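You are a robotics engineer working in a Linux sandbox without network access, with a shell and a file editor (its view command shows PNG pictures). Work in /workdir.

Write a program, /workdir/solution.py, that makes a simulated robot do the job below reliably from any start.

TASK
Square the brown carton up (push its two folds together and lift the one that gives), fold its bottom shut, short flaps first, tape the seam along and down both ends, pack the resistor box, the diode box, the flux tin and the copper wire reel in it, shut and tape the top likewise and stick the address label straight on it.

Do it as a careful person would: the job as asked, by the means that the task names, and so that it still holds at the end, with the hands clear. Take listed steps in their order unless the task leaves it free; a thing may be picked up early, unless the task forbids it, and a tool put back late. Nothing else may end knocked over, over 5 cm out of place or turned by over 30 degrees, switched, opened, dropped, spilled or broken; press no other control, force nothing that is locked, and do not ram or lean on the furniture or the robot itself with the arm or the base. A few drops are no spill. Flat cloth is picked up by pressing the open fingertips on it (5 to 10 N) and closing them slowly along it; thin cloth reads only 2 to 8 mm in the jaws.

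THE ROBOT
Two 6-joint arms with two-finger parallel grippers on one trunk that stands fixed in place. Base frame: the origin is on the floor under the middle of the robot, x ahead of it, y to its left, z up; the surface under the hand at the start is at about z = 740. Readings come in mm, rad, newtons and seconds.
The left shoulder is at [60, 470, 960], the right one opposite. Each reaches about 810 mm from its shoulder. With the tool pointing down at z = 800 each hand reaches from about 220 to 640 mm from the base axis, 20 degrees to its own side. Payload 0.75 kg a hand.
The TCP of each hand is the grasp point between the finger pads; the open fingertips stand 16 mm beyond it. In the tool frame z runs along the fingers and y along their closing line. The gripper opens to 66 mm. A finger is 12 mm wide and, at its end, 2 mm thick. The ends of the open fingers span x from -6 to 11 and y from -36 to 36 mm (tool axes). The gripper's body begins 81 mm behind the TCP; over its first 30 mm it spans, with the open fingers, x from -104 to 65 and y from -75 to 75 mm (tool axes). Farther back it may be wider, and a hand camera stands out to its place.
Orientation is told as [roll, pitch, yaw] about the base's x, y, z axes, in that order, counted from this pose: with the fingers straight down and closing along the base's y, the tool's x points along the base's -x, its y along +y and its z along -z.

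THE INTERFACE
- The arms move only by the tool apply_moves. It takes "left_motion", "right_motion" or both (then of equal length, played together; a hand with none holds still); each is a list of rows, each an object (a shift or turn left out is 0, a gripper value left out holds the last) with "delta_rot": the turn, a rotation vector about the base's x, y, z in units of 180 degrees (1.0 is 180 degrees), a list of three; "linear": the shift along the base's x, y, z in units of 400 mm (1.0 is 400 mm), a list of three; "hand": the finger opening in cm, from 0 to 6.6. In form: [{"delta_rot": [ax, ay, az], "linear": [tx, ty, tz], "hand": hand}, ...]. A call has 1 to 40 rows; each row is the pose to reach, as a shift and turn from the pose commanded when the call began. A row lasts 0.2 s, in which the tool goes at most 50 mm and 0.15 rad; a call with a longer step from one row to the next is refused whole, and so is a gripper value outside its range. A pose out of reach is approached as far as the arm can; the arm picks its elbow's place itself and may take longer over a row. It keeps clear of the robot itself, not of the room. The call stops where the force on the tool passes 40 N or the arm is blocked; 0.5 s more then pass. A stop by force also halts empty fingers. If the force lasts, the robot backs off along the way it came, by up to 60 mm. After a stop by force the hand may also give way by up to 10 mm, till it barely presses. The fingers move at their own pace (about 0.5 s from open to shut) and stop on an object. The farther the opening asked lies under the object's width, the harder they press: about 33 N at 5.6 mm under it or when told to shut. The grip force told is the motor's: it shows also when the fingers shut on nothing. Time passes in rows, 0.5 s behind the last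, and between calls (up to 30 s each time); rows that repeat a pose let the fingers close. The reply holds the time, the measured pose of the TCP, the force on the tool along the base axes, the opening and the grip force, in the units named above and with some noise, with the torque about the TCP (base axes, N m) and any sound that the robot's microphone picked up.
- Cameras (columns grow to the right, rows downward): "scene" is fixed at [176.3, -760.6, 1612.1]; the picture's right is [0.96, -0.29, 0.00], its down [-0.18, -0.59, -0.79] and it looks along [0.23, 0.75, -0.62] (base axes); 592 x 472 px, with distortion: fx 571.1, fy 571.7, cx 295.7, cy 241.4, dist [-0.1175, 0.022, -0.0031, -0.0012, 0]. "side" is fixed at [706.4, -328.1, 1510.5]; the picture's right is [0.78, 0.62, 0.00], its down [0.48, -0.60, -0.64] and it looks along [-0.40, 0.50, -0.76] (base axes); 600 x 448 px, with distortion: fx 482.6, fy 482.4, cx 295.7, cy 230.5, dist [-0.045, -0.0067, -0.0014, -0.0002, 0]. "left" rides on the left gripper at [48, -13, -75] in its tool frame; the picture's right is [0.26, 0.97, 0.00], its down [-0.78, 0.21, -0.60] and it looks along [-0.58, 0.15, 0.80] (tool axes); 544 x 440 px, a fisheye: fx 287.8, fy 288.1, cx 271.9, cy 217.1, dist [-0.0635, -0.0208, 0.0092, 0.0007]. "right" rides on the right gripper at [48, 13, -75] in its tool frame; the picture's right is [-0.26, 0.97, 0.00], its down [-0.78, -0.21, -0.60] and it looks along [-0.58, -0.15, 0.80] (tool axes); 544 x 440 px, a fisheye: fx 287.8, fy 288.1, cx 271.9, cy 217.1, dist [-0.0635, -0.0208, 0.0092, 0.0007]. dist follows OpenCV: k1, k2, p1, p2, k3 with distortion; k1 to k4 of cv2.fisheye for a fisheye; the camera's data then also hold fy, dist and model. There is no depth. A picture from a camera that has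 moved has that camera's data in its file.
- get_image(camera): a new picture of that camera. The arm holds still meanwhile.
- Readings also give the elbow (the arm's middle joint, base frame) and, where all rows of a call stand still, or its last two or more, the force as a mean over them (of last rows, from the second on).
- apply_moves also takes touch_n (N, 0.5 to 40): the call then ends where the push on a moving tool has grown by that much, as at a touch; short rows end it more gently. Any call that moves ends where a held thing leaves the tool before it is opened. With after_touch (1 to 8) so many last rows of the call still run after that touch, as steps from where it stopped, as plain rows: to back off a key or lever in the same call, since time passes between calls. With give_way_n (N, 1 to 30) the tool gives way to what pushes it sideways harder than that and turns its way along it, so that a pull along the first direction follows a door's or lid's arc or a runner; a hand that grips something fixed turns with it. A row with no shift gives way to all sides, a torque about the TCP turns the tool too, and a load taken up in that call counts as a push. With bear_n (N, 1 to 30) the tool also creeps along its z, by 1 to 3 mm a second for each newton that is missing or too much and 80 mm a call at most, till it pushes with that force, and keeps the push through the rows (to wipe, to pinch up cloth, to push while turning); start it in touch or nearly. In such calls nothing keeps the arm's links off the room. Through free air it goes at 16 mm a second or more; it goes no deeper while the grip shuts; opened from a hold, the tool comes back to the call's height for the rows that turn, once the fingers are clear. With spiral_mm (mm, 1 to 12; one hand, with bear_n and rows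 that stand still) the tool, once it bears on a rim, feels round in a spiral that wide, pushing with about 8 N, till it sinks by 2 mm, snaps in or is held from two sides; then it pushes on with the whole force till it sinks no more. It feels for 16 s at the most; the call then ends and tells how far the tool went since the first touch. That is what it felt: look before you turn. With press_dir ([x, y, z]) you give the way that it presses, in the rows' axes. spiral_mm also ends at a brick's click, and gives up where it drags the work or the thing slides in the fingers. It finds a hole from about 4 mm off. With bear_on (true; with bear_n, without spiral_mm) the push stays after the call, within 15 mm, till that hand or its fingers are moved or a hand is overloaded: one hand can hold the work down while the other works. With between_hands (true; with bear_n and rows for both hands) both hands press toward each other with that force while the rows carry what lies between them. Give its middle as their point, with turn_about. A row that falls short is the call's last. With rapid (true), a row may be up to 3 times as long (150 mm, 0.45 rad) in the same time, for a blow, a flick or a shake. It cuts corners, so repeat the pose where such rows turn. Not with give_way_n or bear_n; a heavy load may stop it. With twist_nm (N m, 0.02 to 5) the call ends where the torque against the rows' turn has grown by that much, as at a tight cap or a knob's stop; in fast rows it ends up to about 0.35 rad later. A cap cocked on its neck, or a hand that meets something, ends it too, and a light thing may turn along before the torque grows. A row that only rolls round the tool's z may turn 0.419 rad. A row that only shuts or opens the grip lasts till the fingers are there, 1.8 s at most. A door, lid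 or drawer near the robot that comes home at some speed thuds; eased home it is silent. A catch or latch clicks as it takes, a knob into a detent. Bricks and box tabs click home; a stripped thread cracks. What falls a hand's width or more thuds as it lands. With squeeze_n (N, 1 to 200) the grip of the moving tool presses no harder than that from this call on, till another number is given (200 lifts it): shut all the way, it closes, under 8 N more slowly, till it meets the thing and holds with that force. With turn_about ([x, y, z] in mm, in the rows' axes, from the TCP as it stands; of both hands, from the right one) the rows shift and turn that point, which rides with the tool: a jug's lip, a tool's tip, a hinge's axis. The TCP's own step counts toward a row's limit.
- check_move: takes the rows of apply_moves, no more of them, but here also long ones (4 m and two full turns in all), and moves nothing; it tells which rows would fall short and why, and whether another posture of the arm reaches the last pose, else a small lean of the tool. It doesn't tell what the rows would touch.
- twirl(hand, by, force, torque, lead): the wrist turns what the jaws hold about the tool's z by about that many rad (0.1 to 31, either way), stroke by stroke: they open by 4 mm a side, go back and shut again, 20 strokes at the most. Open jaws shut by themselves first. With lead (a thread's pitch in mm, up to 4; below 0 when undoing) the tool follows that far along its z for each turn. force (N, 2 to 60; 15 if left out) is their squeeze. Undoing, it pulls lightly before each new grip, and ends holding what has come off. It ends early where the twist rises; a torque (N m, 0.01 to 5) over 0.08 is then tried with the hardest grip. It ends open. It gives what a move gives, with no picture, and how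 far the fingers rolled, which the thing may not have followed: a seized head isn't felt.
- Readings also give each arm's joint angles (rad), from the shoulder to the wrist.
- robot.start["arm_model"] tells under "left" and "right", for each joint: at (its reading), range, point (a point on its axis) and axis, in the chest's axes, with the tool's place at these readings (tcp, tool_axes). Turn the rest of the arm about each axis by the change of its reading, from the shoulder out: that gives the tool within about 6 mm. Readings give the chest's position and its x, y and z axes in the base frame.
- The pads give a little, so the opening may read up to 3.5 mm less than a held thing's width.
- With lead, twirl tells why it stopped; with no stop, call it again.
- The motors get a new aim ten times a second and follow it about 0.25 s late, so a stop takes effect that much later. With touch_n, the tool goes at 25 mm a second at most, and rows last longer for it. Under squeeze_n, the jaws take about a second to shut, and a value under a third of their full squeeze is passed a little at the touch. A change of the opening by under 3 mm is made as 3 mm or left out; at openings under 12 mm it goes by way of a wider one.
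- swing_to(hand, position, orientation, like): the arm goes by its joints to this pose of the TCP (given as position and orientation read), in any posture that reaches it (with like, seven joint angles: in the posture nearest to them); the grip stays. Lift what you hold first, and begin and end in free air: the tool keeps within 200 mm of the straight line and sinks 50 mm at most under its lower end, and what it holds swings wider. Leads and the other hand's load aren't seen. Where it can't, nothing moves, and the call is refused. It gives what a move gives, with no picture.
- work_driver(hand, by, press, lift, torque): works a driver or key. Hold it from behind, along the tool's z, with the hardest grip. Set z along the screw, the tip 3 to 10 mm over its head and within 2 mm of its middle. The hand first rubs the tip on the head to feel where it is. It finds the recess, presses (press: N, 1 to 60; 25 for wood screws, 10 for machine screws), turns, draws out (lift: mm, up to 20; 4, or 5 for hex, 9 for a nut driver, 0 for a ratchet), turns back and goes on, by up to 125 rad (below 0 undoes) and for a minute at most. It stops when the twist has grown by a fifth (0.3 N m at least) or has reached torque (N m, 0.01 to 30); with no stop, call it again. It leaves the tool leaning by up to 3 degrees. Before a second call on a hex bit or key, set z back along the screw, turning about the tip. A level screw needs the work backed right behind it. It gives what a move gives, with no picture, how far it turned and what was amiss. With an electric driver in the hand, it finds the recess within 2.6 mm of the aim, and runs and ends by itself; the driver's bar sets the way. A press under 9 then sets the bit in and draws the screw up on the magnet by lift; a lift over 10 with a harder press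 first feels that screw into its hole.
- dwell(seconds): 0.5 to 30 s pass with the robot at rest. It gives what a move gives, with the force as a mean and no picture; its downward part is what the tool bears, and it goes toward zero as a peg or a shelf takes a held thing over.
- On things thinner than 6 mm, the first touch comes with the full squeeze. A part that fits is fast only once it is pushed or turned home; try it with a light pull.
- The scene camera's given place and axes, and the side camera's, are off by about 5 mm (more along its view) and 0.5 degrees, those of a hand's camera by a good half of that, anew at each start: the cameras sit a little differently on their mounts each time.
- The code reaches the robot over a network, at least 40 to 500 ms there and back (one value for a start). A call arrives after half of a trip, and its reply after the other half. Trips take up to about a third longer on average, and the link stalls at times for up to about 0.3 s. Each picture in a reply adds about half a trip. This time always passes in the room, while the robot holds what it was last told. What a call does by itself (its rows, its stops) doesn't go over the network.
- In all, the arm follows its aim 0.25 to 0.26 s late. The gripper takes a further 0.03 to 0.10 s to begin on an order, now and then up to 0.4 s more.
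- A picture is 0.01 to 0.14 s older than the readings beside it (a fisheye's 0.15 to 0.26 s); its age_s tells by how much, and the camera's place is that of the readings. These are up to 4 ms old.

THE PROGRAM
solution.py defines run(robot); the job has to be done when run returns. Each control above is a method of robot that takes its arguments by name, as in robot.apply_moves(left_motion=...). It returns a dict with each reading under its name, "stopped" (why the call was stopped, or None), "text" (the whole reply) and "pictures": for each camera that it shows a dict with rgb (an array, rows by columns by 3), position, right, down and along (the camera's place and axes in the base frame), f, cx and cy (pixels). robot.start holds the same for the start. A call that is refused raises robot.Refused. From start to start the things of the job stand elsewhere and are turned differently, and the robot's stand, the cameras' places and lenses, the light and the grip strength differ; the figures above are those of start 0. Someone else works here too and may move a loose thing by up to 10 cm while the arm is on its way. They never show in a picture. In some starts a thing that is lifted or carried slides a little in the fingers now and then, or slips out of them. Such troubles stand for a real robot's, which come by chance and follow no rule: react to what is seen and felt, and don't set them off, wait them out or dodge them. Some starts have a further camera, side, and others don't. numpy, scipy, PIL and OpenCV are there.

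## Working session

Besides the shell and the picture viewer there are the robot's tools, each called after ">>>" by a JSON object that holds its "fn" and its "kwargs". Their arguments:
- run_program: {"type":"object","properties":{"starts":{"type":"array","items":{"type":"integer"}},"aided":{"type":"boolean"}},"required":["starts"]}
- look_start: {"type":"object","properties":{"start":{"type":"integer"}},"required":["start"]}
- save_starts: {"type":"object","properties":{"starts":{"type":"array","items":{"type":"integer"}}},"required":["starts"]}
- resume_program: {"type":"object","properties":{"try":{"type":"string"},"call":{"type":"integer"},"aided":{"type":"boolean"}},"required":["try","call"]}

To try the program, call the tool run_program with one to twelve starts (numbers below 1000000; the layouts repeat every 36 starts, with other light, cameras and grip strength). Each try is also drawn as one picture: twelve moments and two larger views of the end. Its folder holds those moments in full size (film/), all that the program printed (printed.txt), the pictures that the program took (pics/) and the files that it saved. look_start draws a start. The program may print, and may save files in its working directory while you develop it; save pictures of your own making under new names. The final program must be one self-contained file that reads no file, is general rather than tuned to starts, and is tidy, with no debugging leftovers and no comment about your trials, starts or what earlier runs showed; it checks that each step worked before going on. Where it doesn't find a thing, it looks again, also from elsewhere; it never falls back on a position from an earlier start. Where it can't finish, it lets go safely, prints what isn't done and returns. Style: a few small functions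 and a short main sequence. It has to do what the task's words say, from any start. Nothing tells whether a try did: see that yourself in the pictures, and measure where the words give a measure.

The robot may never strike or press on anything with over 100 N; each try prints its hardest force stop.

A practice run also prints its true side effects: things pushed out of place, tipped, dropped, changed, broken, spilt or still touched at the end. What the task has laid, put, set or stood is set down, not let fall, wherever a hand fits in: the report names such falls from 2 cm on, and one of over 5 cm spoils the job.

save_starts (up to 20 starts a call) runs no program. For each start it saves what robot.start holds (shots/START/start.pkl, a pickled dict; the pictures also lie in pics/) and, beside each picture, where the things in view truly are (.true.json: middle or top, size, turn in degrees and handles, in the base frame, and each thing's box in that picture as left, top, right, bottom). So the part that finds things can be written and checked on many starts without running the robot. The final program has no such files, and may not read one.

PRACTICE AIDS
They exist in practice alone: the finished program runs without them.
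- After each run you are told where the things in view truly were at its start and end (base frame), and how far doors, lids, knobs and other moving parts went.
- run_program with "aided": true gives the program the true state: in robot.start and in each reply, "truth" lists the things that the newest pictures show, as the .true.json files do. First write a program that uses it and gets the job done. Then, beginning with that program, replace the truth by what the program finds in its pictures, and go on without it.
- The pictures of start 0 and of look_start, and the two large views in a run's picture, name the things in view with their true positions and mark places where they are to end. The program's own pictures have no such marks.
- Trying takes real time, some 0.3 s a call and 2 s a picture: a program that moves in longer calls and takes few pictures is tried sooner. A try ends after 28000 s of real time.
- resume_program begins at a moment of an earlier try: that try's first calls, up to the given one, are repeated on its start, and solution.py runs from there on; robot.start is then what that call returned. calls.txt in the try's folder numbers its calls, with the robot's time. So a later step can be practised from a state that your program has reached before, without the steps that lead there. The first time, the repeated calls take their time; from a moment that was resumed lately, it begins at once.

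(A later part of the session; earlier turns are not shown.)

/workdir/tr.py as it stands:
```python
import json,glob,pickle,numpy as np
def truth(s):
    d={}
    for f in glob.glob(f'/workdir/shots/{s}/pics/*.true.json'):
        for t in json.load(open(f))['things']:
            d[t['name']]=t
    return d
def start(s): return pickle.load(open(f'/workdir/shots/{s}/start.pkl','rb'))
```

View /workdir/v/a.png

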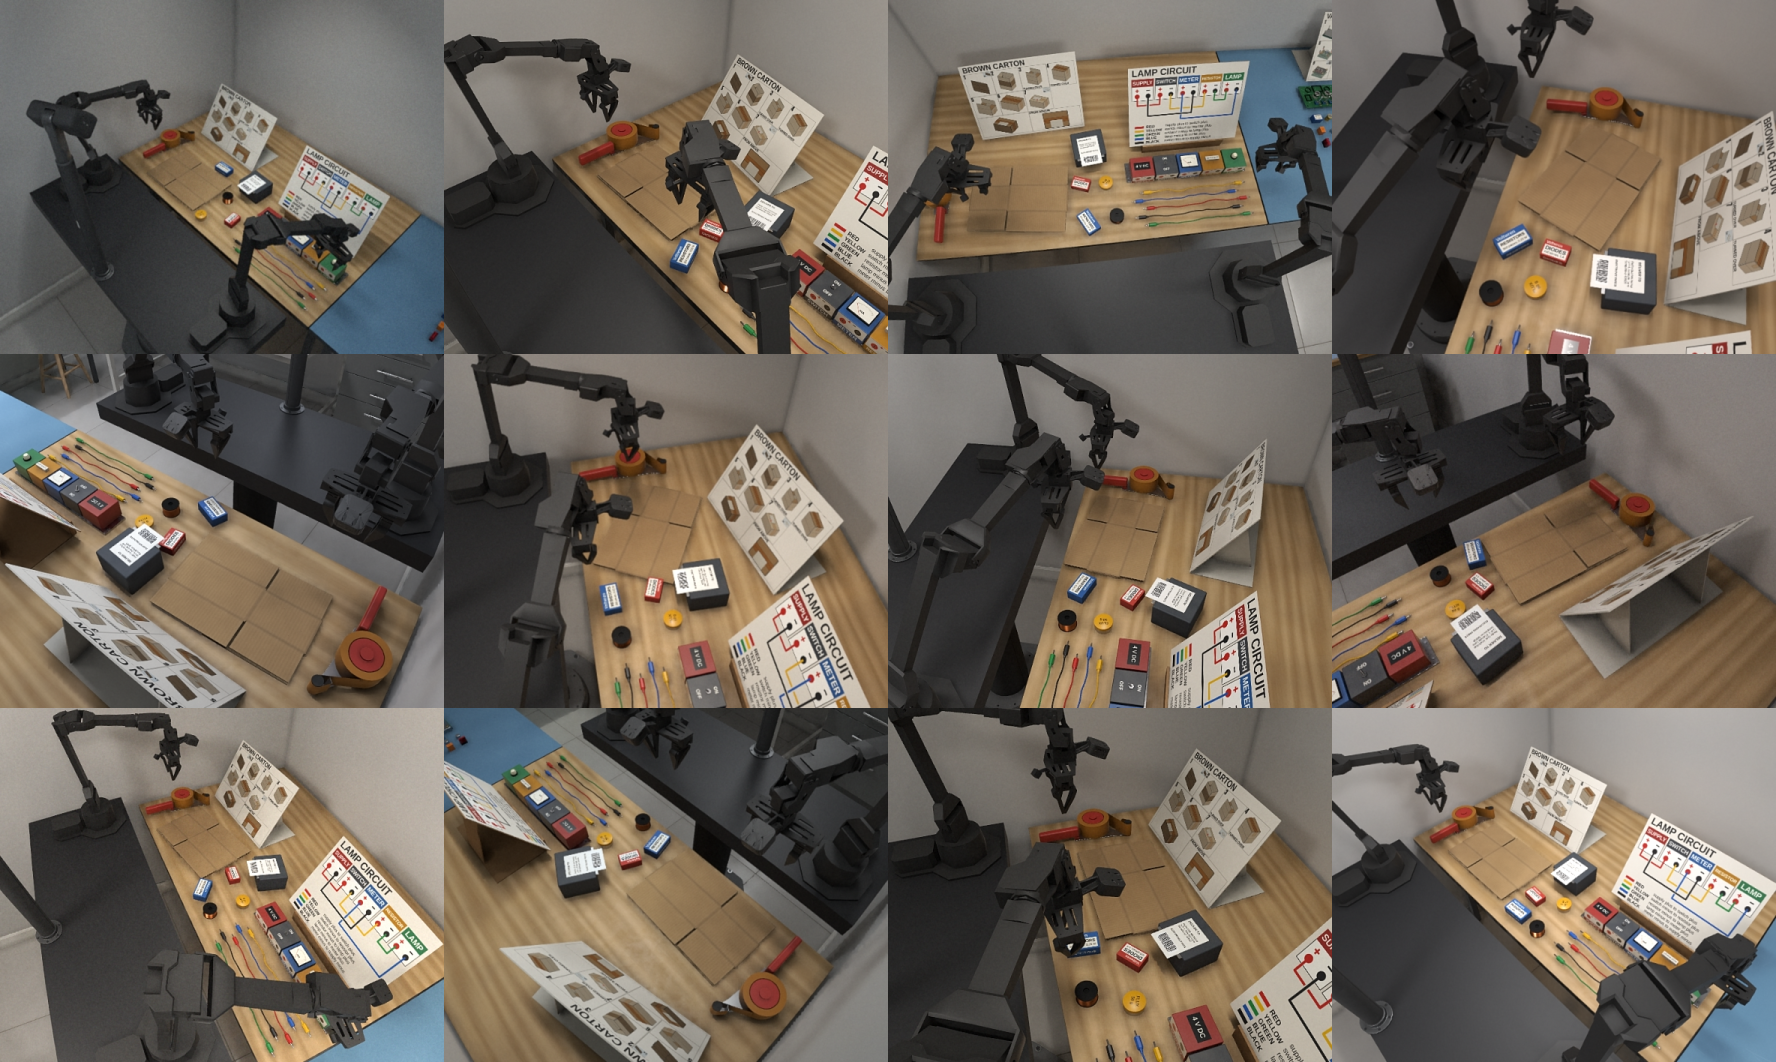

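```bash
cd /workdir; cat > solution.py <<'E'
import numpy as np, json
from scipy.spatial.transform import Rotation as Ro
R0=np.diag([-1.,1,-1])
def ori(r,p,y): return Ro.from_euler('xyz',[r,p,y],degrees=True).as_matrix()@R0
class Rig:
    def __init__(s,robot):
        s.r=robot; s.last=robot.start
        s.cmd={h:s.read(h) for h in('left','right')}
    def read(s,h):
        return np.array(s.last[h+'_position'],float), Ro.from_euler('xyz',s.last[h+'_orientation']).as_matrix()@R0
    def go(s,h,p,R,hand=None,step=40,**kw):
        p0,Ra=s.cmd[h]; p=np.array(p,float)
        rv=Ro.from_matrix(R@Ra.T).as_rotvec(); d=p-p0
        n=int(max(1,np.ceil(np.linalg.norm(d)/step),np.ceil(np.linalg.norm(rv)/0.14)))
        rows=[dict(linear=list(d*i/n/400),delta_rot=list(rv*i/n/np.pi)) for i in range(1,n+1)]
        if hand is not None:
            for r in rows: r['hand']=hand/10
        s.last=s.r.apply_moves(**{h+'_motion':rows},**kw)
        s.cmd[h]=(p,R)
        print(s.last['text'], list(s.last['pictures']))
def run(robot):
    g=Rig(robot)
    print(json.dumps(robot.start['truth']))
    print([m for m in dir(robot) if not m.startswith('_')])
    g.go('left',[520,330,960],ori(0,-35,-20)); r=robot.get_image(camera='left'); print(r['text'])
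    g.go('left',[500,250,900],ori(0,-35,-20)); robot.get_image(camera='left')
    g.go('left',[450,500,900],ori(0,0,0)); robot.get_image(camera='left')
    g.go('left',[540,530,840],ori(0,10,0)); robot.get_image(camera='left')
    g.go('left',[520,440,820],ori(0,0,70)); robot.get_image(camera='left')
    g.go('left',[450,450,820],ori(0,-10,90)); r=robot.get_image(camera='left')
    print(json.dumps(r['truth']))
    g.go('left',[420,380,900],ori(0,0,0)); robot.get_image(camera='left')
E
```

```text
(no output)
```

>>> {"fn": "run_program", "kwargs": {"starts": [13], "aided": true}}

```text
start 13: the program ran to its end; ended at 15 s after 14 calls; force stops 0; side effects: none; picture: runs/003_start13/film.png
truly, at the start (base frame, mm): resistor box middle [296.0, 14.0, 755.0], turned 74.0 degrees; brown carton inside top [395.0, 345.0, 818.0], turned -90.0 degrees; diode box middle [450.0, 29.0, 754.0], turned 63.0 degrees; flux tin middle [406.0, -80.0, 753.0], turned -90.0 degrees; copper wire reel middle [320.0, -96.0, 756.0], turned -90.0 degrees; address label middle [545.0, -25.0, 815.0], turned -90.0 degrees; brown carton left bottom flap middle [355.0, 380.0, 748.0], turned to 0.0 degrees (shut 90.0, open 0.0); brown carton front bottom flap middle [351.0, 345.0, 742.0], turned to 0.0 degrees (shut 90.0, open 0.0); brown carton left wall middle [440.0, 380.0, 748.0], turned to 2.0 degrees (shut 90.0, open 0.0); brown carton back bottom flap middle [351.0, 195.0, 751.0], turned to 0.0 degrees (shut 90.0, open 0.0); brown carton right bottom flap middle [355.0, 160.0, 744.0], turned to -0.0 degrees (shut 90.0, open 0.0); red tape gun middle [443.0, 550.0, 769.0], turned 0.0 degrees; brown carton left top flap middle [525.0, 380.0, 748.0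], turned to 0.0 degrees (shut 90.0, open 0.0); black banana plug middle [329.0, -191.0, 746.0], turned 90.0 degrees; brown carton front top flap middle [529.0, 345.0, 742.0], turned to 0.0 degrees (shut 90.0, open 0.0); brown carton back wall middle [440.0, 195.0, 751.0], turned to 178.0 degrees (shut 90.0, open 0.0)
truly, at the end (base frame, mm): resistor box middle [296.0, 14.0, 755.0], turned 74.0 degrees; brown carton inside top [395.0, 345.0, 818.0], turned -90.0 degrees; diode box middle [450.0, 29.0, 754.0], turned 63.0 degrees; flux tin middle [406.0, -80.0, 753.0], turned -90.0 degrees; copper wire reel middle [320.0, -96.0, 756.0], turned -90.0 degrees; address label middle [545.0, -25.0, 815.0], turned -90.0 degrees; brown carton left wall middle [440.0, 380.0, 748.0], turned to 2.0 degrees (shut 90.0, open 0.0); brown carton left bottom flap middle [355.0, 380.0, 748.0], turned to 0.0 degrees (shut 90.0, open 0.0); brown carton front bottom flap middle [351.0, 345.0, 742.0], turned to 0.0 degrees (shut 90.0, open 0.0); brown carton left top flap middle [525.0, 380.0, 748.0], turned to 0.0 degrees (shut 90.0, open 0.0); brown carton front top flap middle [529.0, 345.0, 742.0], turned to 0.0 degrees (shut 90.0, open 0.0); red tape gun middle [443.0, 550.0, 769.0], turned 0.0 degrees; brown carton back wall middle [440.0, 195.0, 751.0], turned to 178.0 degrees (shut 90.0, open 0.0); brown carton back bottom flap middle [351.0, 195.0, 751.0], turned to 0.0 degrees (shut 90.0, open 0.0); brown carton back top flap middle [529.0, 195.0, 751.0], turned to 0.0 degrees (shut 90.0, open 0.0); brown carton right wall middle [440.0, 160.0, 744.0], turned to 2.0 degrees (shut 90.0, open 0.0)
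truly, parts that move: brown carton left bottom flap turns from 90 (shut) to 0 (open) degrees: 0 at the start, 0 to 0 on the way, 0 at the end; brown carton front bottom flap turns from 90 (shut) to 0 (open) degrees: 0 at the start, 0 to 0 on the way, 0 at the end; brown carton left wall turns from 90 (shut) to 0 (open) degrees: 2 at the start, 2 to 2 on the way, 2 at the end; brown carton back bottom flap turns from 90 (shut) to 0 (open) degrees: 0 at the start, 0 to 0 on the way, 0 at the end; brown carton right bottom flap turns from 90 (shut) to 0 (open) degrees: -0 at the start, -0 to -0 on the way, -0 at the end; brown carton left top flap turns from 90 (shut) to 0 (open) degrees: 0 at the start, 0 to 0 on the way, 0 at the end; brown carton front top flap turns from 90 (shut) to 0 (open) degrees: 0 at the start, 0 to 0 on the way, 0 at the end; brown carton back wall turns from 90 (shut) to 0 (open) degrees: 178 at the start, 178 to 178 on the way, 178 at the end
]]}, {"name": "brown carton left top flap", "centre": [525.0, 380.0, 748.0], "handles": [[555.0, 380.0, 748.0]], "moves": "turns", "axis": [0.0, 1.0, -0.03], "pivot": [487.0, 380.0, 748.0], "now": 0.0, "shut_open": [90.0, 0.0]}, {"name": "brown carton left bottom flap", "centre": [355.0, 380.0, 748.0], "handles": [[325.0, 356.0, 749.0]], "moves": "turns", "axis": [0.0, -1.0, 0.03], "pivot": [393.0, 380.0, 748.0], "now": 0.0, "shut_open": [90.0, 0.0]}, {"name": "brown carton front top flap", "centre": [529.0, 345.0, 742.0], "handles": [[558.0, 345.0, 742.0]], "moves": "turns", "axis": [0.0, -1.0, 0.0], "pivot": [491.0, 345.0, 742.0], "now": 0.0, "shut_open": [90.0, 0.0]}, {"name": "brown carton front bottom flap", "centre": [351.0, 345.0, 742.0], "handles": [[321.0, 381.0, 742.0]], "moves": "turns", "axis":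 [0.0, 1.0, 0.0], "pivot": [389.0, 345.0, 742.0], "now": 0.0, "shut_open": [90.0, 0.0]}, {"name": "brown carton back wall", "centre": [440.0, 195.0, 751.0], "moves": "turns", "axis": [-1.0, 0.0, 0.0], "pivot": [440.0, 85.0, 749.0], "now": 178.0, "shut_open": [90.0, 0.0]}, {"name": "brown carton back top flap", "centre": [529.0, 195.0, 751.0], "handles": [[559.0, 195.0, 751.0]], "moves": "turns", "axis": [0.0, 1.0, 0.0], "pivot": [491.0, 195.0, 751.0], "now": 0.0, "shut_open": [90.0, 0.0]}, {"name": "brown carton back bottom flap", "centre": [351.0, 195.0, 751.0], "handles": [[321.0, 160.0, 751.0]], "moves": "turns", "axis": [0.0, -1.0, 0.0], "pivot": [389.0, 195.0, 751.0], "now": 0.0, "shut_open": [90.0, 0.0]}, {"name": "brown carton right wall", "centre": [440.0, 160.0, 744.0], "moves": "turns", "axis": [-1.0, 0.0, 0.0], "pivot": [440.0, 235.0, 743.0], "now": 2.0, "shut_open": [90.0, 0.0]}]
t: 14.8
left_position: [415.1, 382.1, 888.1]
left_orientation: [0.009, 0.026, 0.007]
left_ft_force: [-0.8, 0.6, -3.8]
left_wrist_torque: [0.02, -0.13, -0.03]
left_gripper_width: 66.1
left_finger_force: 0.2
left_joint angles: [0.243, 0.188, 0.0, 1.927, -0.002, 1.054, 0.251]
left_elbow: [171.1, 441.8, 1243.0]
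right_position: [289.7, 4.5, 1053.0]
right_orientation: [-0.012, 0.01, 0.003]
right_ft_force: [-0.9, -0.7, 0.3]
right_wrist_torque: [0.0, -0.03, 0.01]
right_gripper_width: 66.1
right_finger_force: 0.1
right_joint angles: [1.119, 0.85, 0.0, 0.236, 0.005, 2.07, 1.117]
right_elbow: [175.9, -232.1, 1113.0]
left joints allow a turn about the tool's z of: [3.316, -2.793]
chest position: [0.1, 0.0, 960.0]
chest axes: [[1.0, 0.0, 0.0], [0.0, 1.0, 0.0], [0.0, 0.0, 1.0]] []
```

```bash
cd /workdir; ls runs/003_start13 runs/003_start13/*/; cat runs/003_start13/calls.txt; grep -v '^\[{' runs/003_start13/printed.txt | grep -E "^\[|left_pos|left_ori|^t:|left_ft|stopped|short" | cut -c1-300; cat > mont.py <<'E'
import sys,cv2,numpy as np
# mont.py out cols scale files...
out,cols,s=sys.argv[1],int(sys.argv[2]),float(sys.argv[3])
ims=[]
for f in sys.argv[4:]:
    im=cv2.imread(f); im=cv2.resize(im,None,fx=s,fy=s,interpolation=cv2.INTER_CUBIC if s>1 else cv2.INTER_AREA)
    cv2.putText(im,f.split('/')[-1][:-4],(4,14),0,0.5,(0,255,255),1); ims.append(im)
H=max(i.shape[0] for i in ims);W=max(i.shape[1] for i in ims)
rows=(len(ims)+cols-1)//cols
M=np.zeros((H*rows,W*cols,3),np.uint8)
for k,i in enumerate(ims): M[k//cols*H:k//cols*H+i.shape[0],k%cols*W:k%cols*W+i.shape[1]]=i
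cv2.imwrite(out,M)
E
```

```text
runs/003_start13:
calls.txt
film
film.png
pics
printed.txt
solution.py

runs/003_start13/film/:
00_0s.png
01_0s.png
02_6s.png
03_6s.png
04_6s.png
05_6s.png
06_11s.png
07_11s.png
08_11s.png
09_11s.png
10_15s.png
11_15s.png

runs/003_start13/pics/:
000_left.json
000_left.png
000_right.json
000_right.png
000_scene.json
000_scene.png
000_side.json
000_side.png
002_left.json
002_left.png
004_left.json
004_left.png
007_left.json
007_left.png
009_left.json
009_left.png
011_left.json
011_left.png
014_left.json
014_left.png
016_left.json
016_left.png
1 1.9 s apply_moves
2 2.0 s get_image
3 3.4 s apply_moves
4 3.5 s get_image
5 5.7 s apply_moves
6 5.9 s get_image
7 7.2 s apply_moves
8 7.4 s get_image
9 9.9 s apply_moves
10 10.1 s get_image
11 11.5 s apply_moves
12 11.6 s get_image
13 14.8 s apply_moves
14 14.9 s get_image
['Refused', 'start']
t: 1.9
left_position: [515.1, 328.6, 956.5]
left_orientation: [-0.009, -0.599, -0.342]
left_ft_force: [-4.7, 1.3, -1.5]
t: 3.4
left_position: [501.2, 250.3, 904.7]
left_orientation: [-0.009, -0.618, -0.344]
left_ft_force: [1.0, -1.3, 2.7]
t: 5.7
left_position: [444.5, 497.3, 900.9]
left_orientation: [-0.009, -0.004, -0.002]
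left_ft_force: [-6.6, -0.8, -0.1]
t: 7.2
left_position: [535.0, 526.7, 841.4]
left_orientation: [-0.009, 0.178, -0.001]
left_ft_force: [-6.4, -0.7, -1.2]
t: 9.9
left_position: [514.6, 440.7, 805.0]
left_orientation: [0.035, 0.002, 1.218]
left_ft_force: [7.2, 0.2, -2.0]
t: 11.5
left_position: [446.6, 450.6, 809.0]
left_orientation: [0.033, -0.192, 1.566]
left_ft_force: [4.5, -0.3, -2.2]
t: 14.8
left_position: [415.1, 382.1, 888.1]
left_orientation: [0.009, 0.026, 0.007]
left_ft_force: [-0.8, 0.6, -3.8]
```

```bash
cd /workdir; P=runs/003_start13/pics; python3 mont.py v/a.png 2 1.7 $P/002_left.png $P/004_left.png;  python3 mont.py v/b.png 2 1.5 $P/007_left.png $P/009_left.png $P/011_left.png $P/014_left.png
```

```text
(no output)
```

View /workdir/v/a.png

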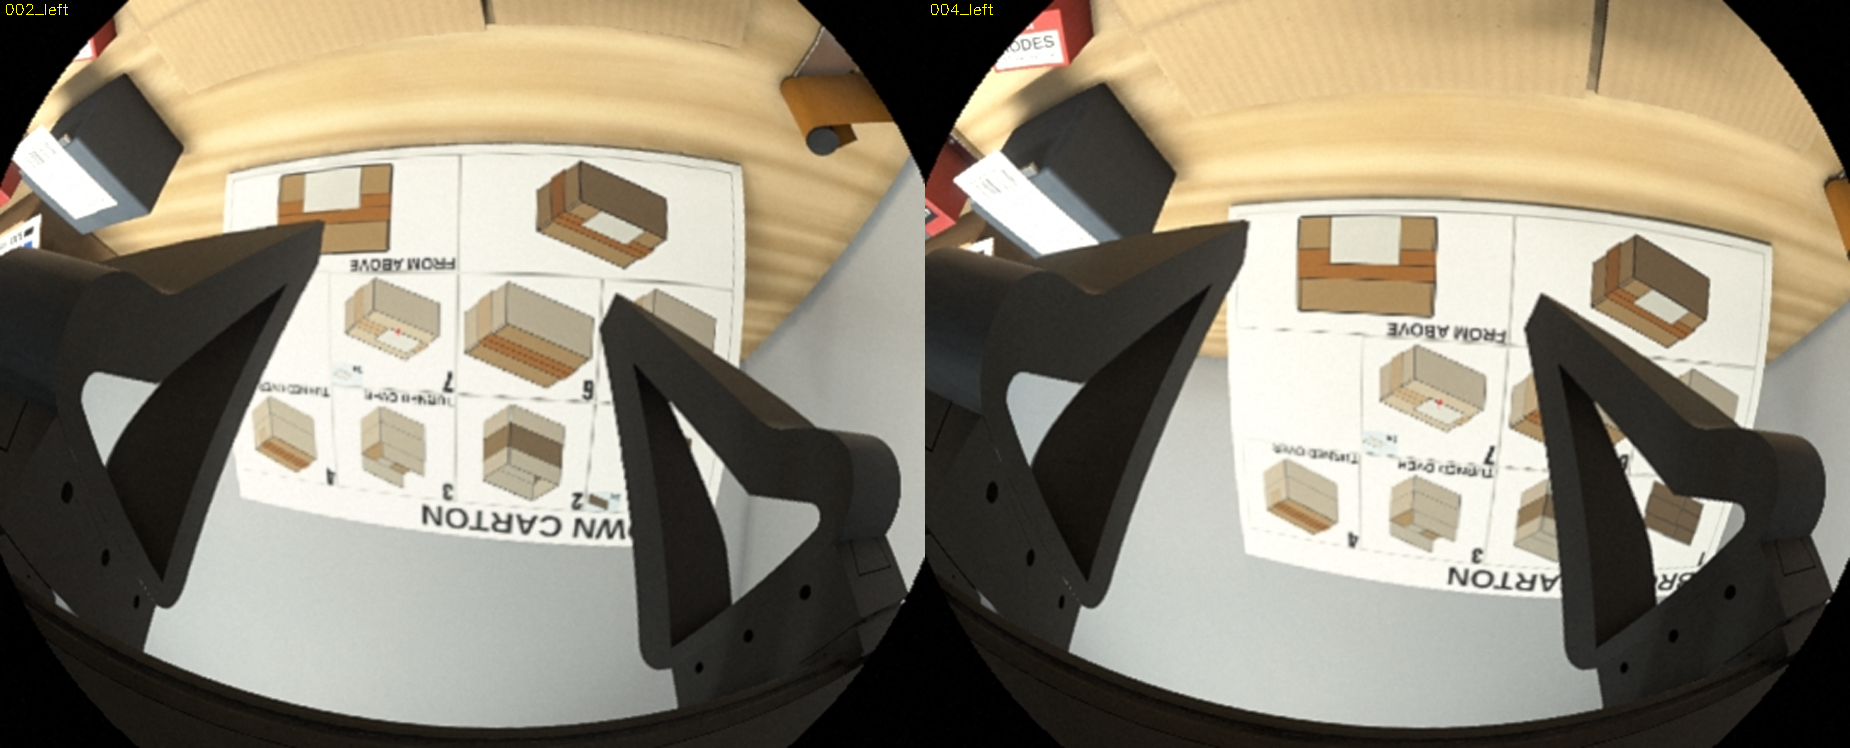

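View /workdir/v/b.png

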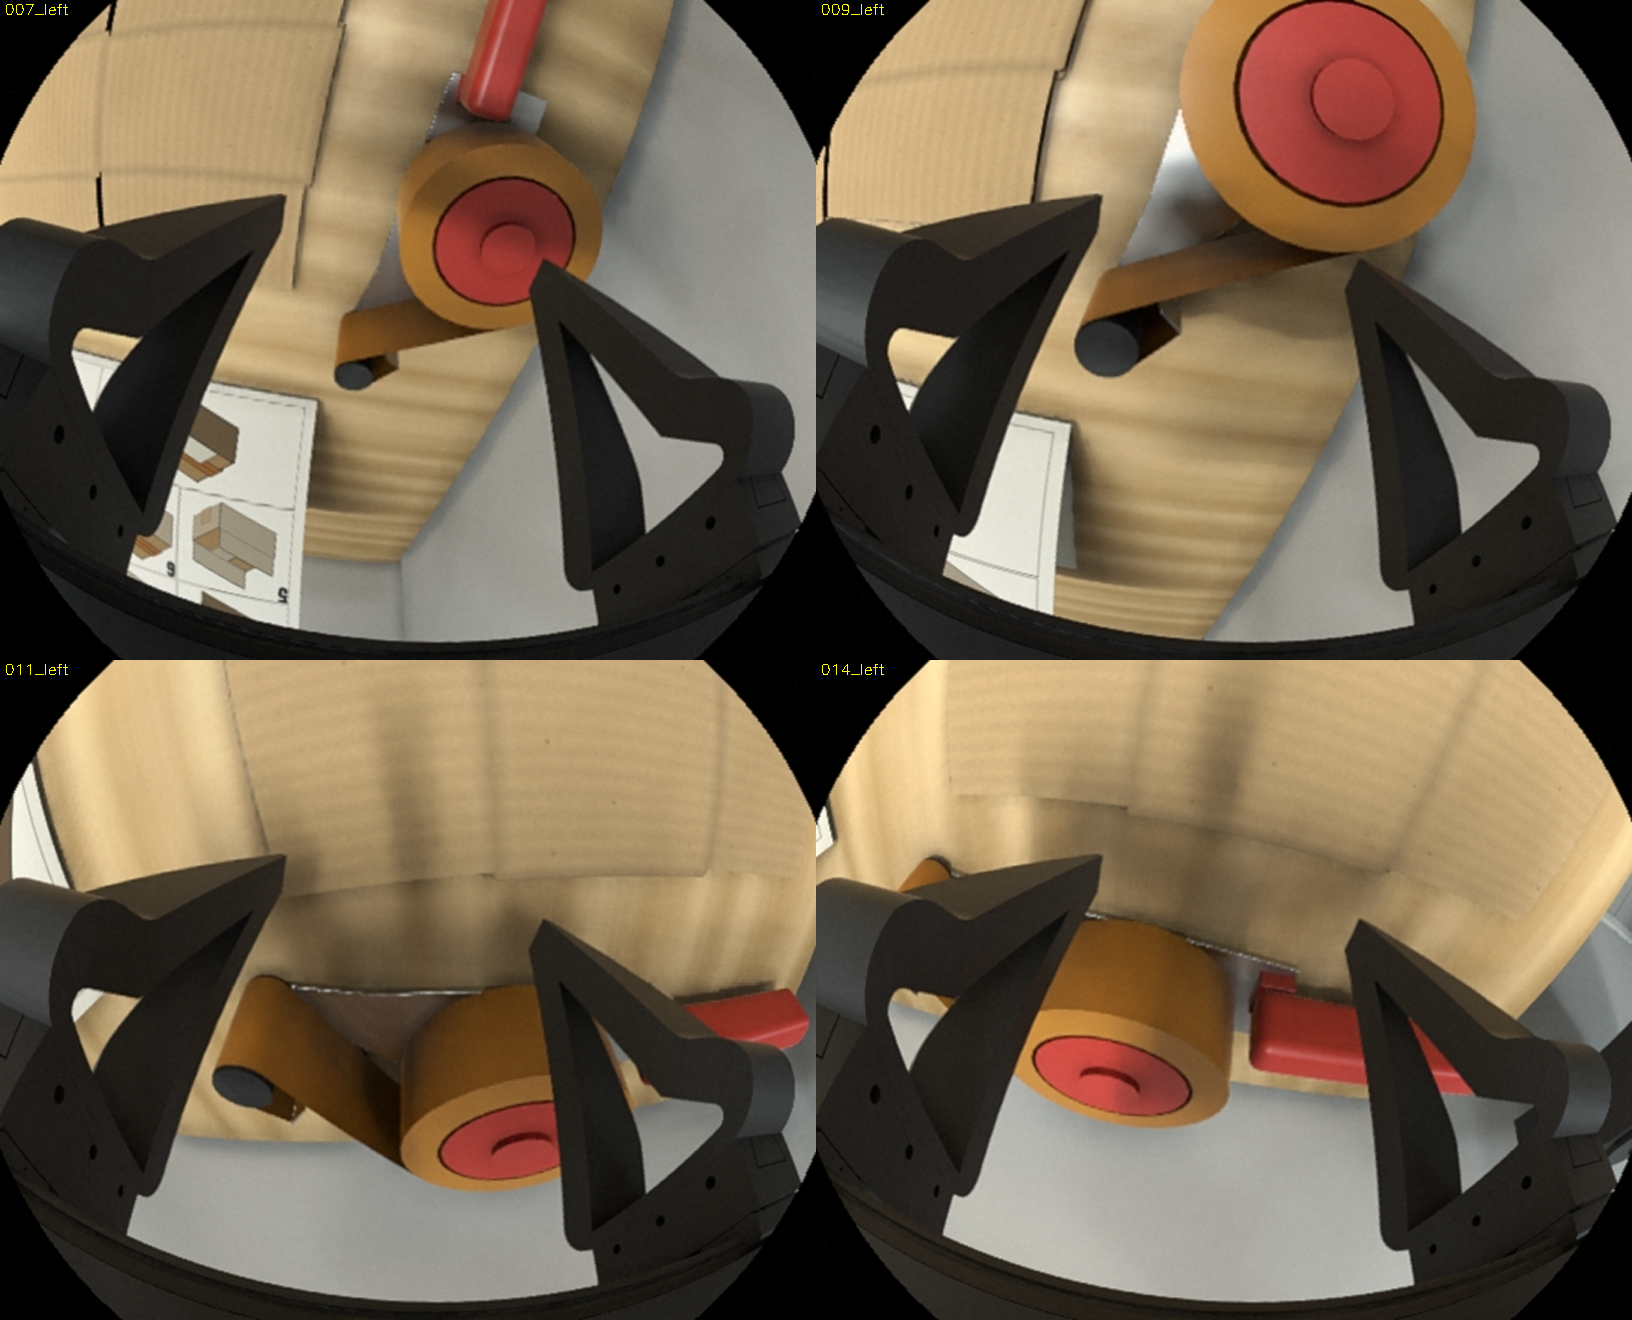

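```bash
cd /workdir; cat > cam.py <<'E'
import json,cv2,numpy as np
class Cam:
    def __init__(s,d,rgb=None):
        s.p=np.array(d['position'],float); R=np.array([d['right'],d['down'],d['along']],float).T
        u,_,v=np.linalg.svd(R); s.R=u@v
        s.fx,s.fy,s.cx,s.cy=d['f'],d.get('fy',d['f']),d['cx'],d['cy']; s.k=np.array(d.get('dist',[0]*5),float); s.fish=d.get('model')=='fisheye'
        s.rgb=d.get('rgb') if rgb is None else rgb
    def proj(s,P):
        q=(np.asarray(P,float)-s.p)@s.R
        if s.fish:
            r=np.hypot(q[...,0],q[...,1])+1e-9; t=np.arctan2(r,q[...,2]); t2=t*t; k=s.k
            d=t*(1+t2*(k[0]+t2*(k[1]+t2*(k[2]+t2*k[3]))))/r
            x,y=q[...,0]*d,q[...,1]*d
        else:
            a,b=q[...,0]/q[...,2],q[...,1]/q[...,2]; r2=a*a+b*b; k=s.k
            d=1+r2*(k[0]+r2*(k[1]+r2*k[4])); x=a*d+2*k[2]*a*b+k[3]*(r2+2*a*a); y=b*d+k[2]*(r2+2*b*b)+2*k[3]*a*b
        return np.stack([x*s.fx+s.cx,y*s.fy+s.cy],-1)
    def ray(s,uv):
        uv=np.asarray(uv,float); x=(uv[...,0]-s.cx)/s.fx; y=(uv[...,1]-s.cy)/s.fy; k=s.k
        if s.fish:
            rd=np.hypot(x,y)+1e-9; t=rd.copy()
            for _ in range(12):
                t2=t*t; t=rd/(1+t2*(k[0]+t2*(k[1]+t2*(k[2]+t2*k[3]))))
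            d=np.stack([x/rd*np.sin(t),y/rd*np.sin(t),np.cos(t)],-1)
        else:
            a,b=x.copy(),y.copy()
            for _ in range(12):
                r2=a*a+b*b; d=1+r2*(k[0]+r2*(k[1]+r2*k[4]))
                a,b=(x-2*k[2]*a*b-k[3]*(r2+2*a*a))/d,(y-k[2]*(r2+2*b*b)-2*k[3]*a*b)/d
            d=np.stack([a,b,np.ones_like(a)],-1); d/=np.linalg.norm(d,axis=-1,keepdims=True)
        return d@s.R.T
    def onz(s,uv,z):
        d=s.ray(uv); return s.p+d*((z-s.p[2])/d[...,2])[...,None]
    def ortho(s,x0,x1,y0,y1,z,res=1.):
        X,Y=np.meshgrid(np.arange(x1,x0,-res),np.arange(y1,y0,-res),indexing='ij')
        uv=s.proj(np.stack([X,Y,np.full_like(X,z)],-1)).astype(np.float32)
        return cv2.remap(s.rgb,uv[...,0],uv[...,1],cv2.INTER_CUBIC)
def load(path):
    path=path[:-4] if path.endswith('.png') else path
    return Cam(json.load(open(path+'.json')),cv2.imread(path+'.png')[...,::-1].copy())
def grid(im,x0,x1,y0,y1,res,step=50):
    im=im.copy()
    for x in range(int(np.ceil(x0/step))*step,int(x1),step):
        r=int((x1-x)/res); im[r,::4]=(0,255,255); cv2.putText(im,str(x),(0,r),0,.4,(0,255,255))
    for y in range(int(np.ceil(y0/step))*step,int(y1),step):
        c=int((y1-y)/res); im[::4,c]=(0,255,255); cv2.putText(im,str(y),(c,10),0,.4,(0,255,255))
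    return im
def save(f,im): cv2.imwrite(f,np.ascontiguousarray(im[...,::-1]))
E
python3 -c "
from cam import *
a=(120,760,-260,720)
o=[grid(load('runs/003_start13/pics/000_'+n).ortho(*a,740,1.1),*a,1.1) for n in ['scene','side','left','right']]
save('v/a.png',np.vstack([np.hstack(o[:2]),np.hstack(o[2:])]))
"
```

```text
(no output)
```

View /workdir/v/a.png

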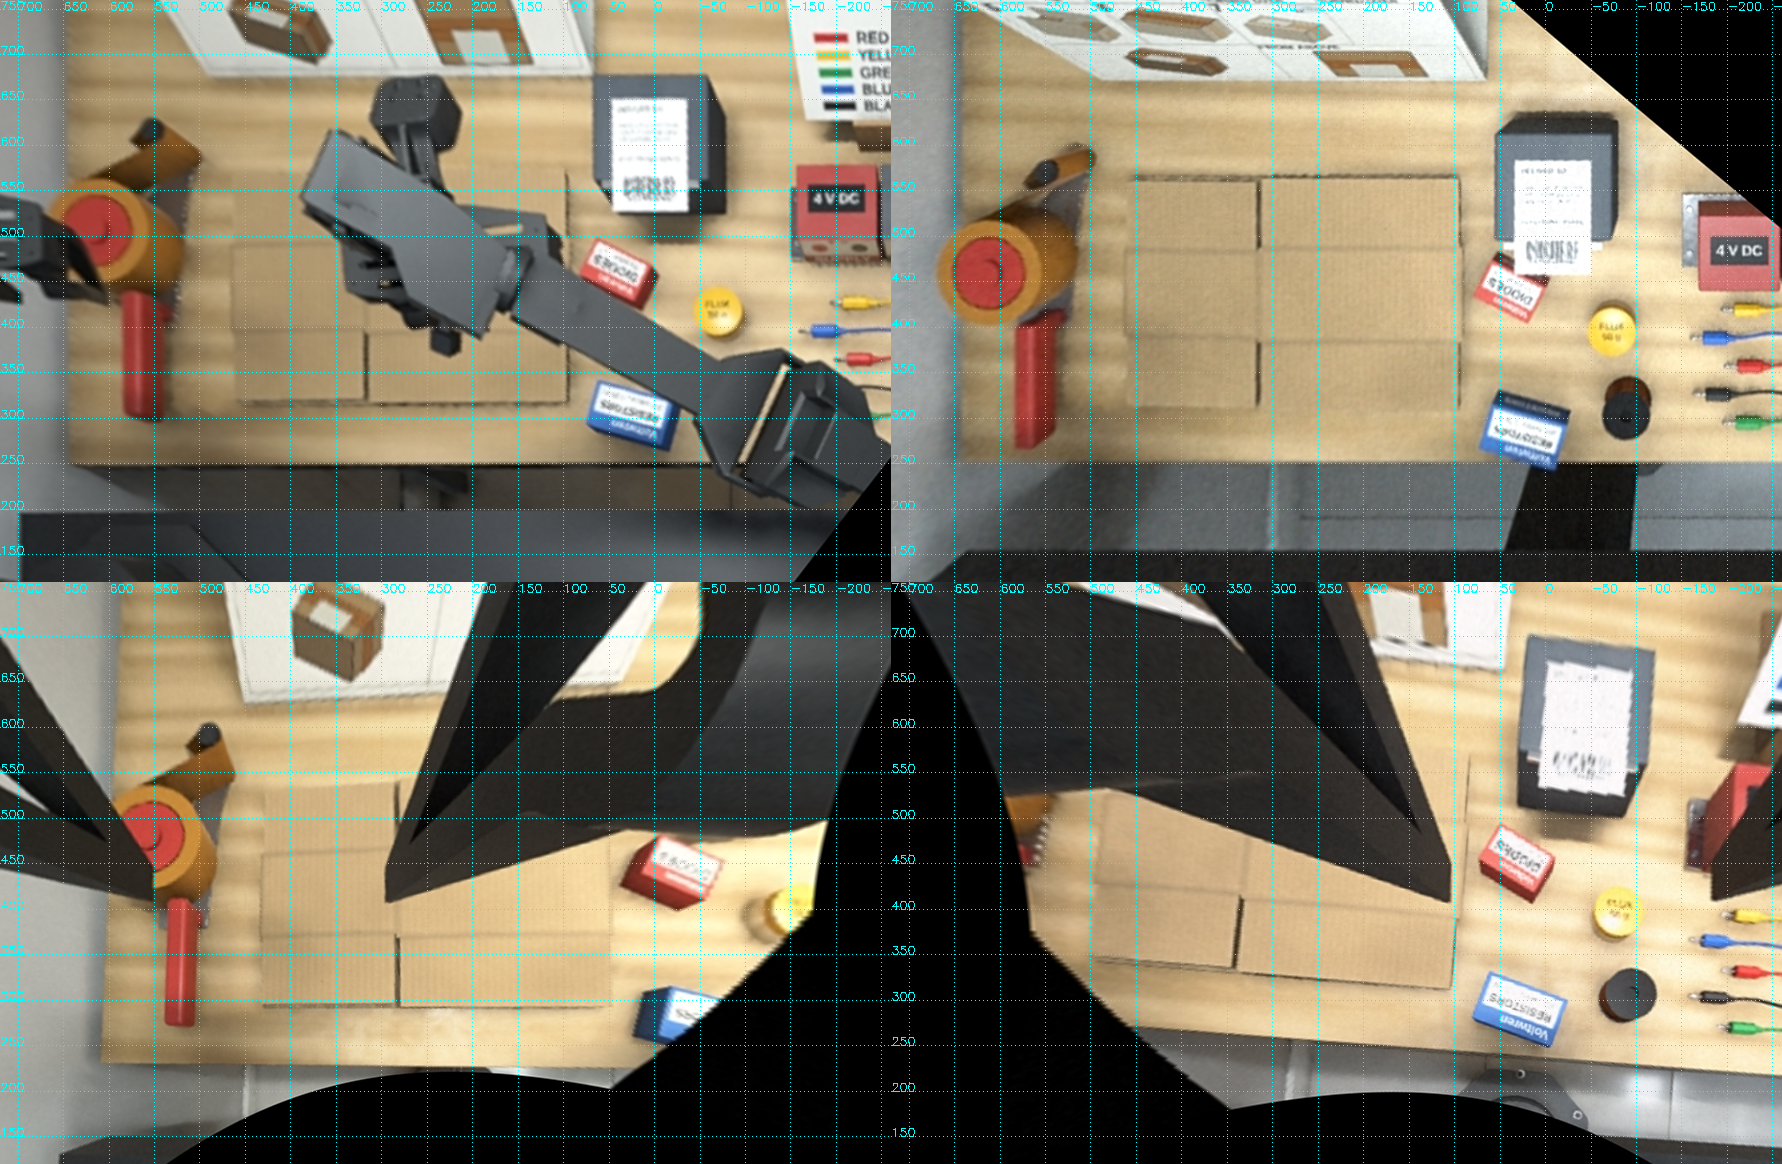

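```bash
cd /workdir; cat > lab.py <<'E'
import numpy as np, json
from scipy.spatial.transform import Rotation as Ro
R0=np.diag([-1.,1,-1])
L,Rt='left','right'
def ori(r,p,y): return Ro.from_euler('xyz',[r,p,y],degrees=True).as_matrix()@R0
def rot(axis,deg): return Ro.from_rotvec(np.array(axis,float)/np.linalg.norm(axis)*np.radians(deg)).as_matrix()
def aim(az,tilt,spin=0):
    "tool leaning by tilt from straight down toward azimuth az, then spun about its z"
    return rot([0,0,1],az)@rot([0,1,0],-tilt)@R0@rot([0,0,1],spin)
def Rz(a): c,s=np.cos(a),np.sin(a); return np.array([[c,-s,0],[s,c,0],[0,0,1.]])
def Ry(a): c,s=np.cos(a),np.sin(a); return np.array([[c,0,s],[0,1.,0],[-s,0,c]])
SG={L:-1,Rt:1}; SH={L:np.array([60,470,960.]),Rt:np.array([60,-470,960.])}
LO=np.array([-3.054,-1.815,0.035,-3.054,-1.8326,-3.054]); HI=np.array([3.054,1.2217,3.1067,3.054,2.199,3.054])
def fk(h,q):
    s=SG[h]; A=Rz(s*q[0]); B=A@Ry(q[1]); C=B@Ry(q[2]); R=C@Rz(s*q[3])@Ry(q[4])@Rz(s*q[5])
    return SH[h]+B@[60,0,300.]+C@[0,0,300.]+R@[0,0,199.7],R
def ik(h,p,R,flip=False):
    s=SG[h]; w=np.array(p)-R[:,2]*199.7-SH[h]; a=np.arctan2(w[1],w[0]); r=np.hypot(w[0],w[1]); d=np.hypot(r,w[2]); U=np.hypot(60,300)
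    c=(U*U+d*d-300**2)/(2*U*d)
    if abs(c)>1: return None
    up=np.arctan2(r,w[2])-np.arccos(c); q2=up-np.arctan2(60,300); f=np.arctan2(r-U*np.sin(up),w[2]-U*np.cos(up))
    if f<q2: f+=2*np.pi
    M=(Rz(a)@Ry(f)).T@R; b=np.arccos(np.clip(M[2,2],-1,1)); al=np.arctan2(M[1,2],M[0,2]); ga=np.arctan2(M[2,1],-M[2,0])
    if flip: b,al,ga=-b,al-np.pi*np.sign(al),ga-np.pi*np.sign(ga)
    return np.array([s*a,q2,f-q2,s*al,b,s*ga])
def margin(h,p,R,flip=False):
    q=ik(h,p,R,flip)
    return -9 if q is None else min((q-LO).min(),(HI-q).min())
class Rig:
    def __init__(s,robot):
        s.r=robot; s.last=robot.start; s.log=[]
    def read(s,h):
        return np.array(s.last[h+'_position'],float), Ro.from_euler('xyz',s.last[h+'_orientation']).as_matrix()@R0
    def path(s,paths,hand={},step=40,ang=0.14,hold=0,**kw):
        "paths: hand -> list of (p,R), same count; shifts are taken from the reading"
        n=len(next(iter(paths.values()))); rows={h:[] for h in paths}; base={h:s.read(h) for h in paths}; prev=dict(base)
        for k in range(n):
            seg={h:(np.array(paths[h][k][0],float)-prev[h][0],Ro.from_matrix(paths[h][k][1]@prev[h][1].T).as_rotvec()) for h in paths}
            m=int(max(max(1,np.ceil(np.linalg.norm(d)/step),np.ceil(np.linalg.norm(v)/ang)) for d,v in seg.values()))
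            for h in paths:
                for i in range(1,m+1): rows[h].append((prev[h][0]+seg[h][0]*i/m,Ro.from_rotvec(seg[h][1]*i/m).as_matrix()@prev[h][1]))
                prev[h]=rows[h][-1]
        for h in paths: rows[h]+=[rows[h][-1]]*hold
        N=len(next(iter(rows.values())))
        for a in range(0,N,40):
            args={}
            for h in paths:
                args[h+'_motion']=[dict(linear=list((p-base[h][0])/400),delta_rot=list(Ro.from_matrix(R@base[h][1].T).as_rotvec()/np.pi),**({'hand':hand[h]/10} if h in hand else {})) for p,R in rows[h][a:a+40]]
                base[h]=rows[h][a:a+40][-1]
            s.last=s.r.apply_moves(**args,**kw)
            if s.last['stopped']: print('STOP',s.last['stopped']); break
    def go(s,h,p,R=None,hand=None,fix=1,**kw):
        R=s.read(h)[1] if R is None else R
        if margin(h,p,R)<0: print('UNREACH',h,np.round(p),ik(h,p,R))
        s.path({h:[(p,R)]},{} if hand is None else {h:hand},**kw)
        for _ in range(fix):
            if np.linalg.norm(s.read(h)[0]-p)>1.5: s.path({h:[(p,R)]})
    def rel(s,h,d,rv=None,hand=None,**kw):
        p,R=s.read(h); s.path({h:[(p+d,R if rv is None else rv@R)]},{} if hand is None else {h:hand},**kw)
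    def grip(s,h,w,**kw): s.rel(h,np.zeros(3),hand=w,hold=2,**kw)
    def pic(s,*cs):
        for c in cs: s.last=s.r.get_image(camera=c)
    def st(s,tag='',hands=(L,Rt),things=None):
        o=f"{tag} t{s.last['t']}"
        for h in hands: o+=f" | {h[0]} {np.round(s.last[h+'_position']).astype(int).tolist()} F{np.round(s.last[h+'_ft_force']).astype(int).tolist()} w{s.last[h+'_gripper_width']}"
        for t in s.last.get('truth',[]):
            n=t['name']
            if 'now' in t: o+=' '+''.join(w[0] for w in n.split()[2:])+'%d'%t['now']+('@%d,%d,%d'%tuple(t['centre']) if 'wall' in n else '')
            elif things and things in n: o+=f" {n}:{t.get('centre',t.get('top'))} yaw{t['yaw']} tilt{t.get('tilt')}"
        print(o)
    def truth(s,name):
        return next((t for t in s.last['truth'] if name in t['name']),None)
E
cat > mk.sh <<'E'
#!/bin/bash
cat lab.py $1 > solution.py
E
chmod +x mk.sh
python3 -c "
from lab import *
from tr import *
for s in (0,5):
  st=start(s)
  for h in (L,Rt):
    q=np.delete(st[h+'_joint angles'],2); p,R=fk(h,q); print(p,st[h+'_position'],q,ik(h,p,R), st['chest position'])
for p in [(440,85,750),(400,85,750),(380,85,745),(350,90,745),(400,100,890),(400,180,890)]:
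  az=np.degrees(np.arctan2(p[1]+470,p[0]-60))
  print(p,[(t,round(margin(Rt,p,aim(az,t)),2)) for t in range(30,100,10)])
"
python3 -c "
from tr import *
for s in range(0,36,5): st=start(s); print(st['chest position'],st['chest axes'],st['left_position'],st['right_position'],[t['foot_top_z'] for n,t in truth(s).items() if 'flux' in n],[n for n in truth(s) if 'gun' in n])"
```

```text
[ 311.03417647  396.59425261 1028.8979296 ] [310.9, 396.6, 1028.7] [ 0.286 -0.311  2.    -0.002  1.461  0.283] [ 2.860e-01 -3.110e-01  2.000e+00 -2.000e-03  1.461e+00  2.830e-01] [0.1, -0.1, 960.0]
[ 289.05028933  -25.72958684 1051.28856795] [288.8, -26.1, 1052.2] [1.094 0.564 0.773 0.002 1.82  1.091] [1.094 0.564 0.773 0.002 1.82  1.091] [0.1, -0.1, 960.0]
[377.57354486 424.8534686  996.28583366] [377.1, 425.1, 995.9] [ 0.14  -0.098  1.899  0.002  1.349  0.14 ] [ 0.14  -0.098  1.899  0.002  1.349  0.14 ] [0.0, -0.0, 960.0]
[288.87139782  13.89556901 948.05275115] [288.8, 13.8, 948.6] [1.129 0.695 0.89  0.    1.571 1.126] [ 1.12900000e+00  6.95000000e-01  8.90000000e-01 -1.56406718e-17
  1.57100000e+00  1.12600000e+00] [0.0, -0.0, 960.0]
(440, 85, 750) [(30, np.float64(0.11)), (40, np.float64(0.18)), (50, np.float64(0.21)), (60, np.float64(-0.09)), (70, np.float64(-0.09)), (80, np.float64(-0.09)), (90, np.float64(-0.09))]
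(400, 85, 750) [(30, np.float64(0.2)), (40, np.float64(0.25)), (50, np.float64(-0.09)), (60, np.float64(-0.09)), (70, np.float64(-0.09)), (80, np.float64(-0.09)), (90, np.float64(-0.09))]
(380, 85, 745) [(30, np.float64(0.23)), (40, np.float64(0.27)), (50, np.float64(-0.09)), (60, np.float64(-0.09)), (70, np.float64(-0.09)), (80, np.float64(-0.09)), (90, np.float64(-0.09))]
(350, 90, 745) [(30, np.float64(0.26)), (40, np.float64(0.3)), (50, np.float64(-0.09)), (60, np.float64(-0.09)), (70, np.float64(-0.09)), (80, np.float64(-0.09)), (90, np.float64(-0.09))]
(400, 100, 890) [(30, np.float64(0.36)), (40, np.float64(0.46)), (50, np.float64(0.51)), (60, np.float64(-0.09)), (70, np.float64(-0.09)), (80, np.float64(-0.09)), (90, np.float64(-0.09))]
(400, 180, 890) [(30, -9), (40, -9), (50, np.float64(0.22)), (60, np.float64(0.28)), (70, np.float64(-0.09)), (80, np.float64(-0.09)), (90, np.float64(-0.09))]
[0.1, -0.1, 960.0] [[1.0, 0.0, 0.0], [0.0, 1.0, 0.0], [0.0, 0.0, 1.0]] [310.9, 396.6, 1028.7] [288.8, -26.1, 1052.2] [[740.0, 766.0]] ['red tape gun']
[0.0, -0.0, 960.0] [[1.0, 0.0004, 0.0], [-0.0004, 1.0, 0.0], [0.0, 0.0, 1.0]] [377.1, 425.1, 995.9] [288.8, 13.8, 948.6] [[740.0, 766.0]] ['red tape gun']
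[0.0, 0.1, 959.9] [[1.0, 0.0, 0.0], [0.0, 1.0, 0.0], [0.0, 0.0, 1.0]] [317.1, 364.8, 1052.0] [290.5, 0.9, 1058.9] [[740.0, 766.0]] ['red tape gun']
[0.0, -0.1, 959.9] [[1.0, 0.0, 0.0], [0.0, 1.0, 0.0], [0.0, 0.0, 1.0]] [360.4, 415.6, 1045.3] [289.1, -9.6, 949.0] [[740.0, 766.0]] []
[0.0, 0.1, 959.9] [[1.0, 0.0, 0.0], [0.0, 1.0, 0.0], [0.0, 0.0, 1.0]] [368.2, 438.4, 1035.7] [287.3, 30.9, 947.7] [[740.0, 766.0]] ['red tape gun']
[0.2, 0.1, 960.0] [[1.0, 0.0, 0.0], [0.0, 1.0, 0.0], [0.0, 0.0, 1.0]] [379.9, 436.4, 995.8] [288.5, 12.4, 948.8] [[740.0, 766.0]] ['red tape gun']
[0.0, -0.1, 960.0] [[1.0, 0.0, 0.0], [0.0, 1.0, 0.0], [0.0, 0.0, 1.0]] [317.4, 366.7, 1005.1] [289.4, -25.2, 1062.3] [[740.0, 766.0]] ['red tape gun']
[-0.0, 0.0, 959.9] [[1.0, 0.0, 0.0], [0.0, 1.0, 0.0], [0.0, 0.0, 1.0]] [365.7, 442.5, 1052.8] [353.9, -3.5, 970.9] [[740.0, 766.0]] []
```

```bash
cd /workdir; python3 - <<'E'
s=open('lab.py').read()
s=s.replace("def ik(h,p,R,flip=False):","def ik(h,p,R,flip=None):").replace("    if flip: b,al","    if flip is None: flip=abs(al)>np.pi/2\n    if flip: b,al").replace("def margin(h,p,R,flip=False)","def margin(h,p,R,flip=None)")
s=s.replace("    def rel(s,h,d","""    def tip(s,h,p,R,**kw): s.go(h,np.array(p,float)-16*R[:,2],R,**kw)
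    def rel(s,h,d""")
open('lab.py','w').write(s)
E
cat > e1.py <<'E'
def run(robot):
    g=Rig(robot)
    RL=aim(-90,20); RR=aim(60,42)
    g.tip(L,[440,475,800],RL,hand=30); g.tip(Rt,[430,72,800],RR,hand=0)
    g.pic('side','left','right'); g.st('above')
    g.tip(L,[440,475,748],RL); g.tip(Rt,[430,72,752],RR); g.st('low')
    g.rel(L,[0,0,-15],touch_n=4); g.st('ltouch'); print(g.last['text'])
    g.rel(Rt,[0,0,-20],touch_n=4); g.st('rtouch')
    g.pic('side','left','right')
    for i in range(5):
        g.rel(L,[0,-10,0]); g.st('push')
    g.pic('side','left','right')
    for i in range(16):
        a0,a1=np.radians([2+i*7,2+(i+1)*7])
        dz=150*(np.sin(a1)-np.sin(a0)); dy=150*(np.cos(a1)-np.cos(a0))
        pl,Rl=g.read(L); pr,Rr=g.read(Rt)
        g.path({L:[(pl+[0,dy,0],Rl)],Rt:[(pr+[0,0,dz],Rr)]},step=10); g.st('lift%d'%i)
        if i%3==0: g.pic('side','right')
    g.rel(L,[0,60,30]); g.st('rel'); g.rel(Rt,[0,-40,60]); g.pic('side','scene'); g.st('rel')
    g.last=robot.dwell(seconds=10); g.st('dwell')
E
./mk.sh e1.py
```

```text
(no output)
```

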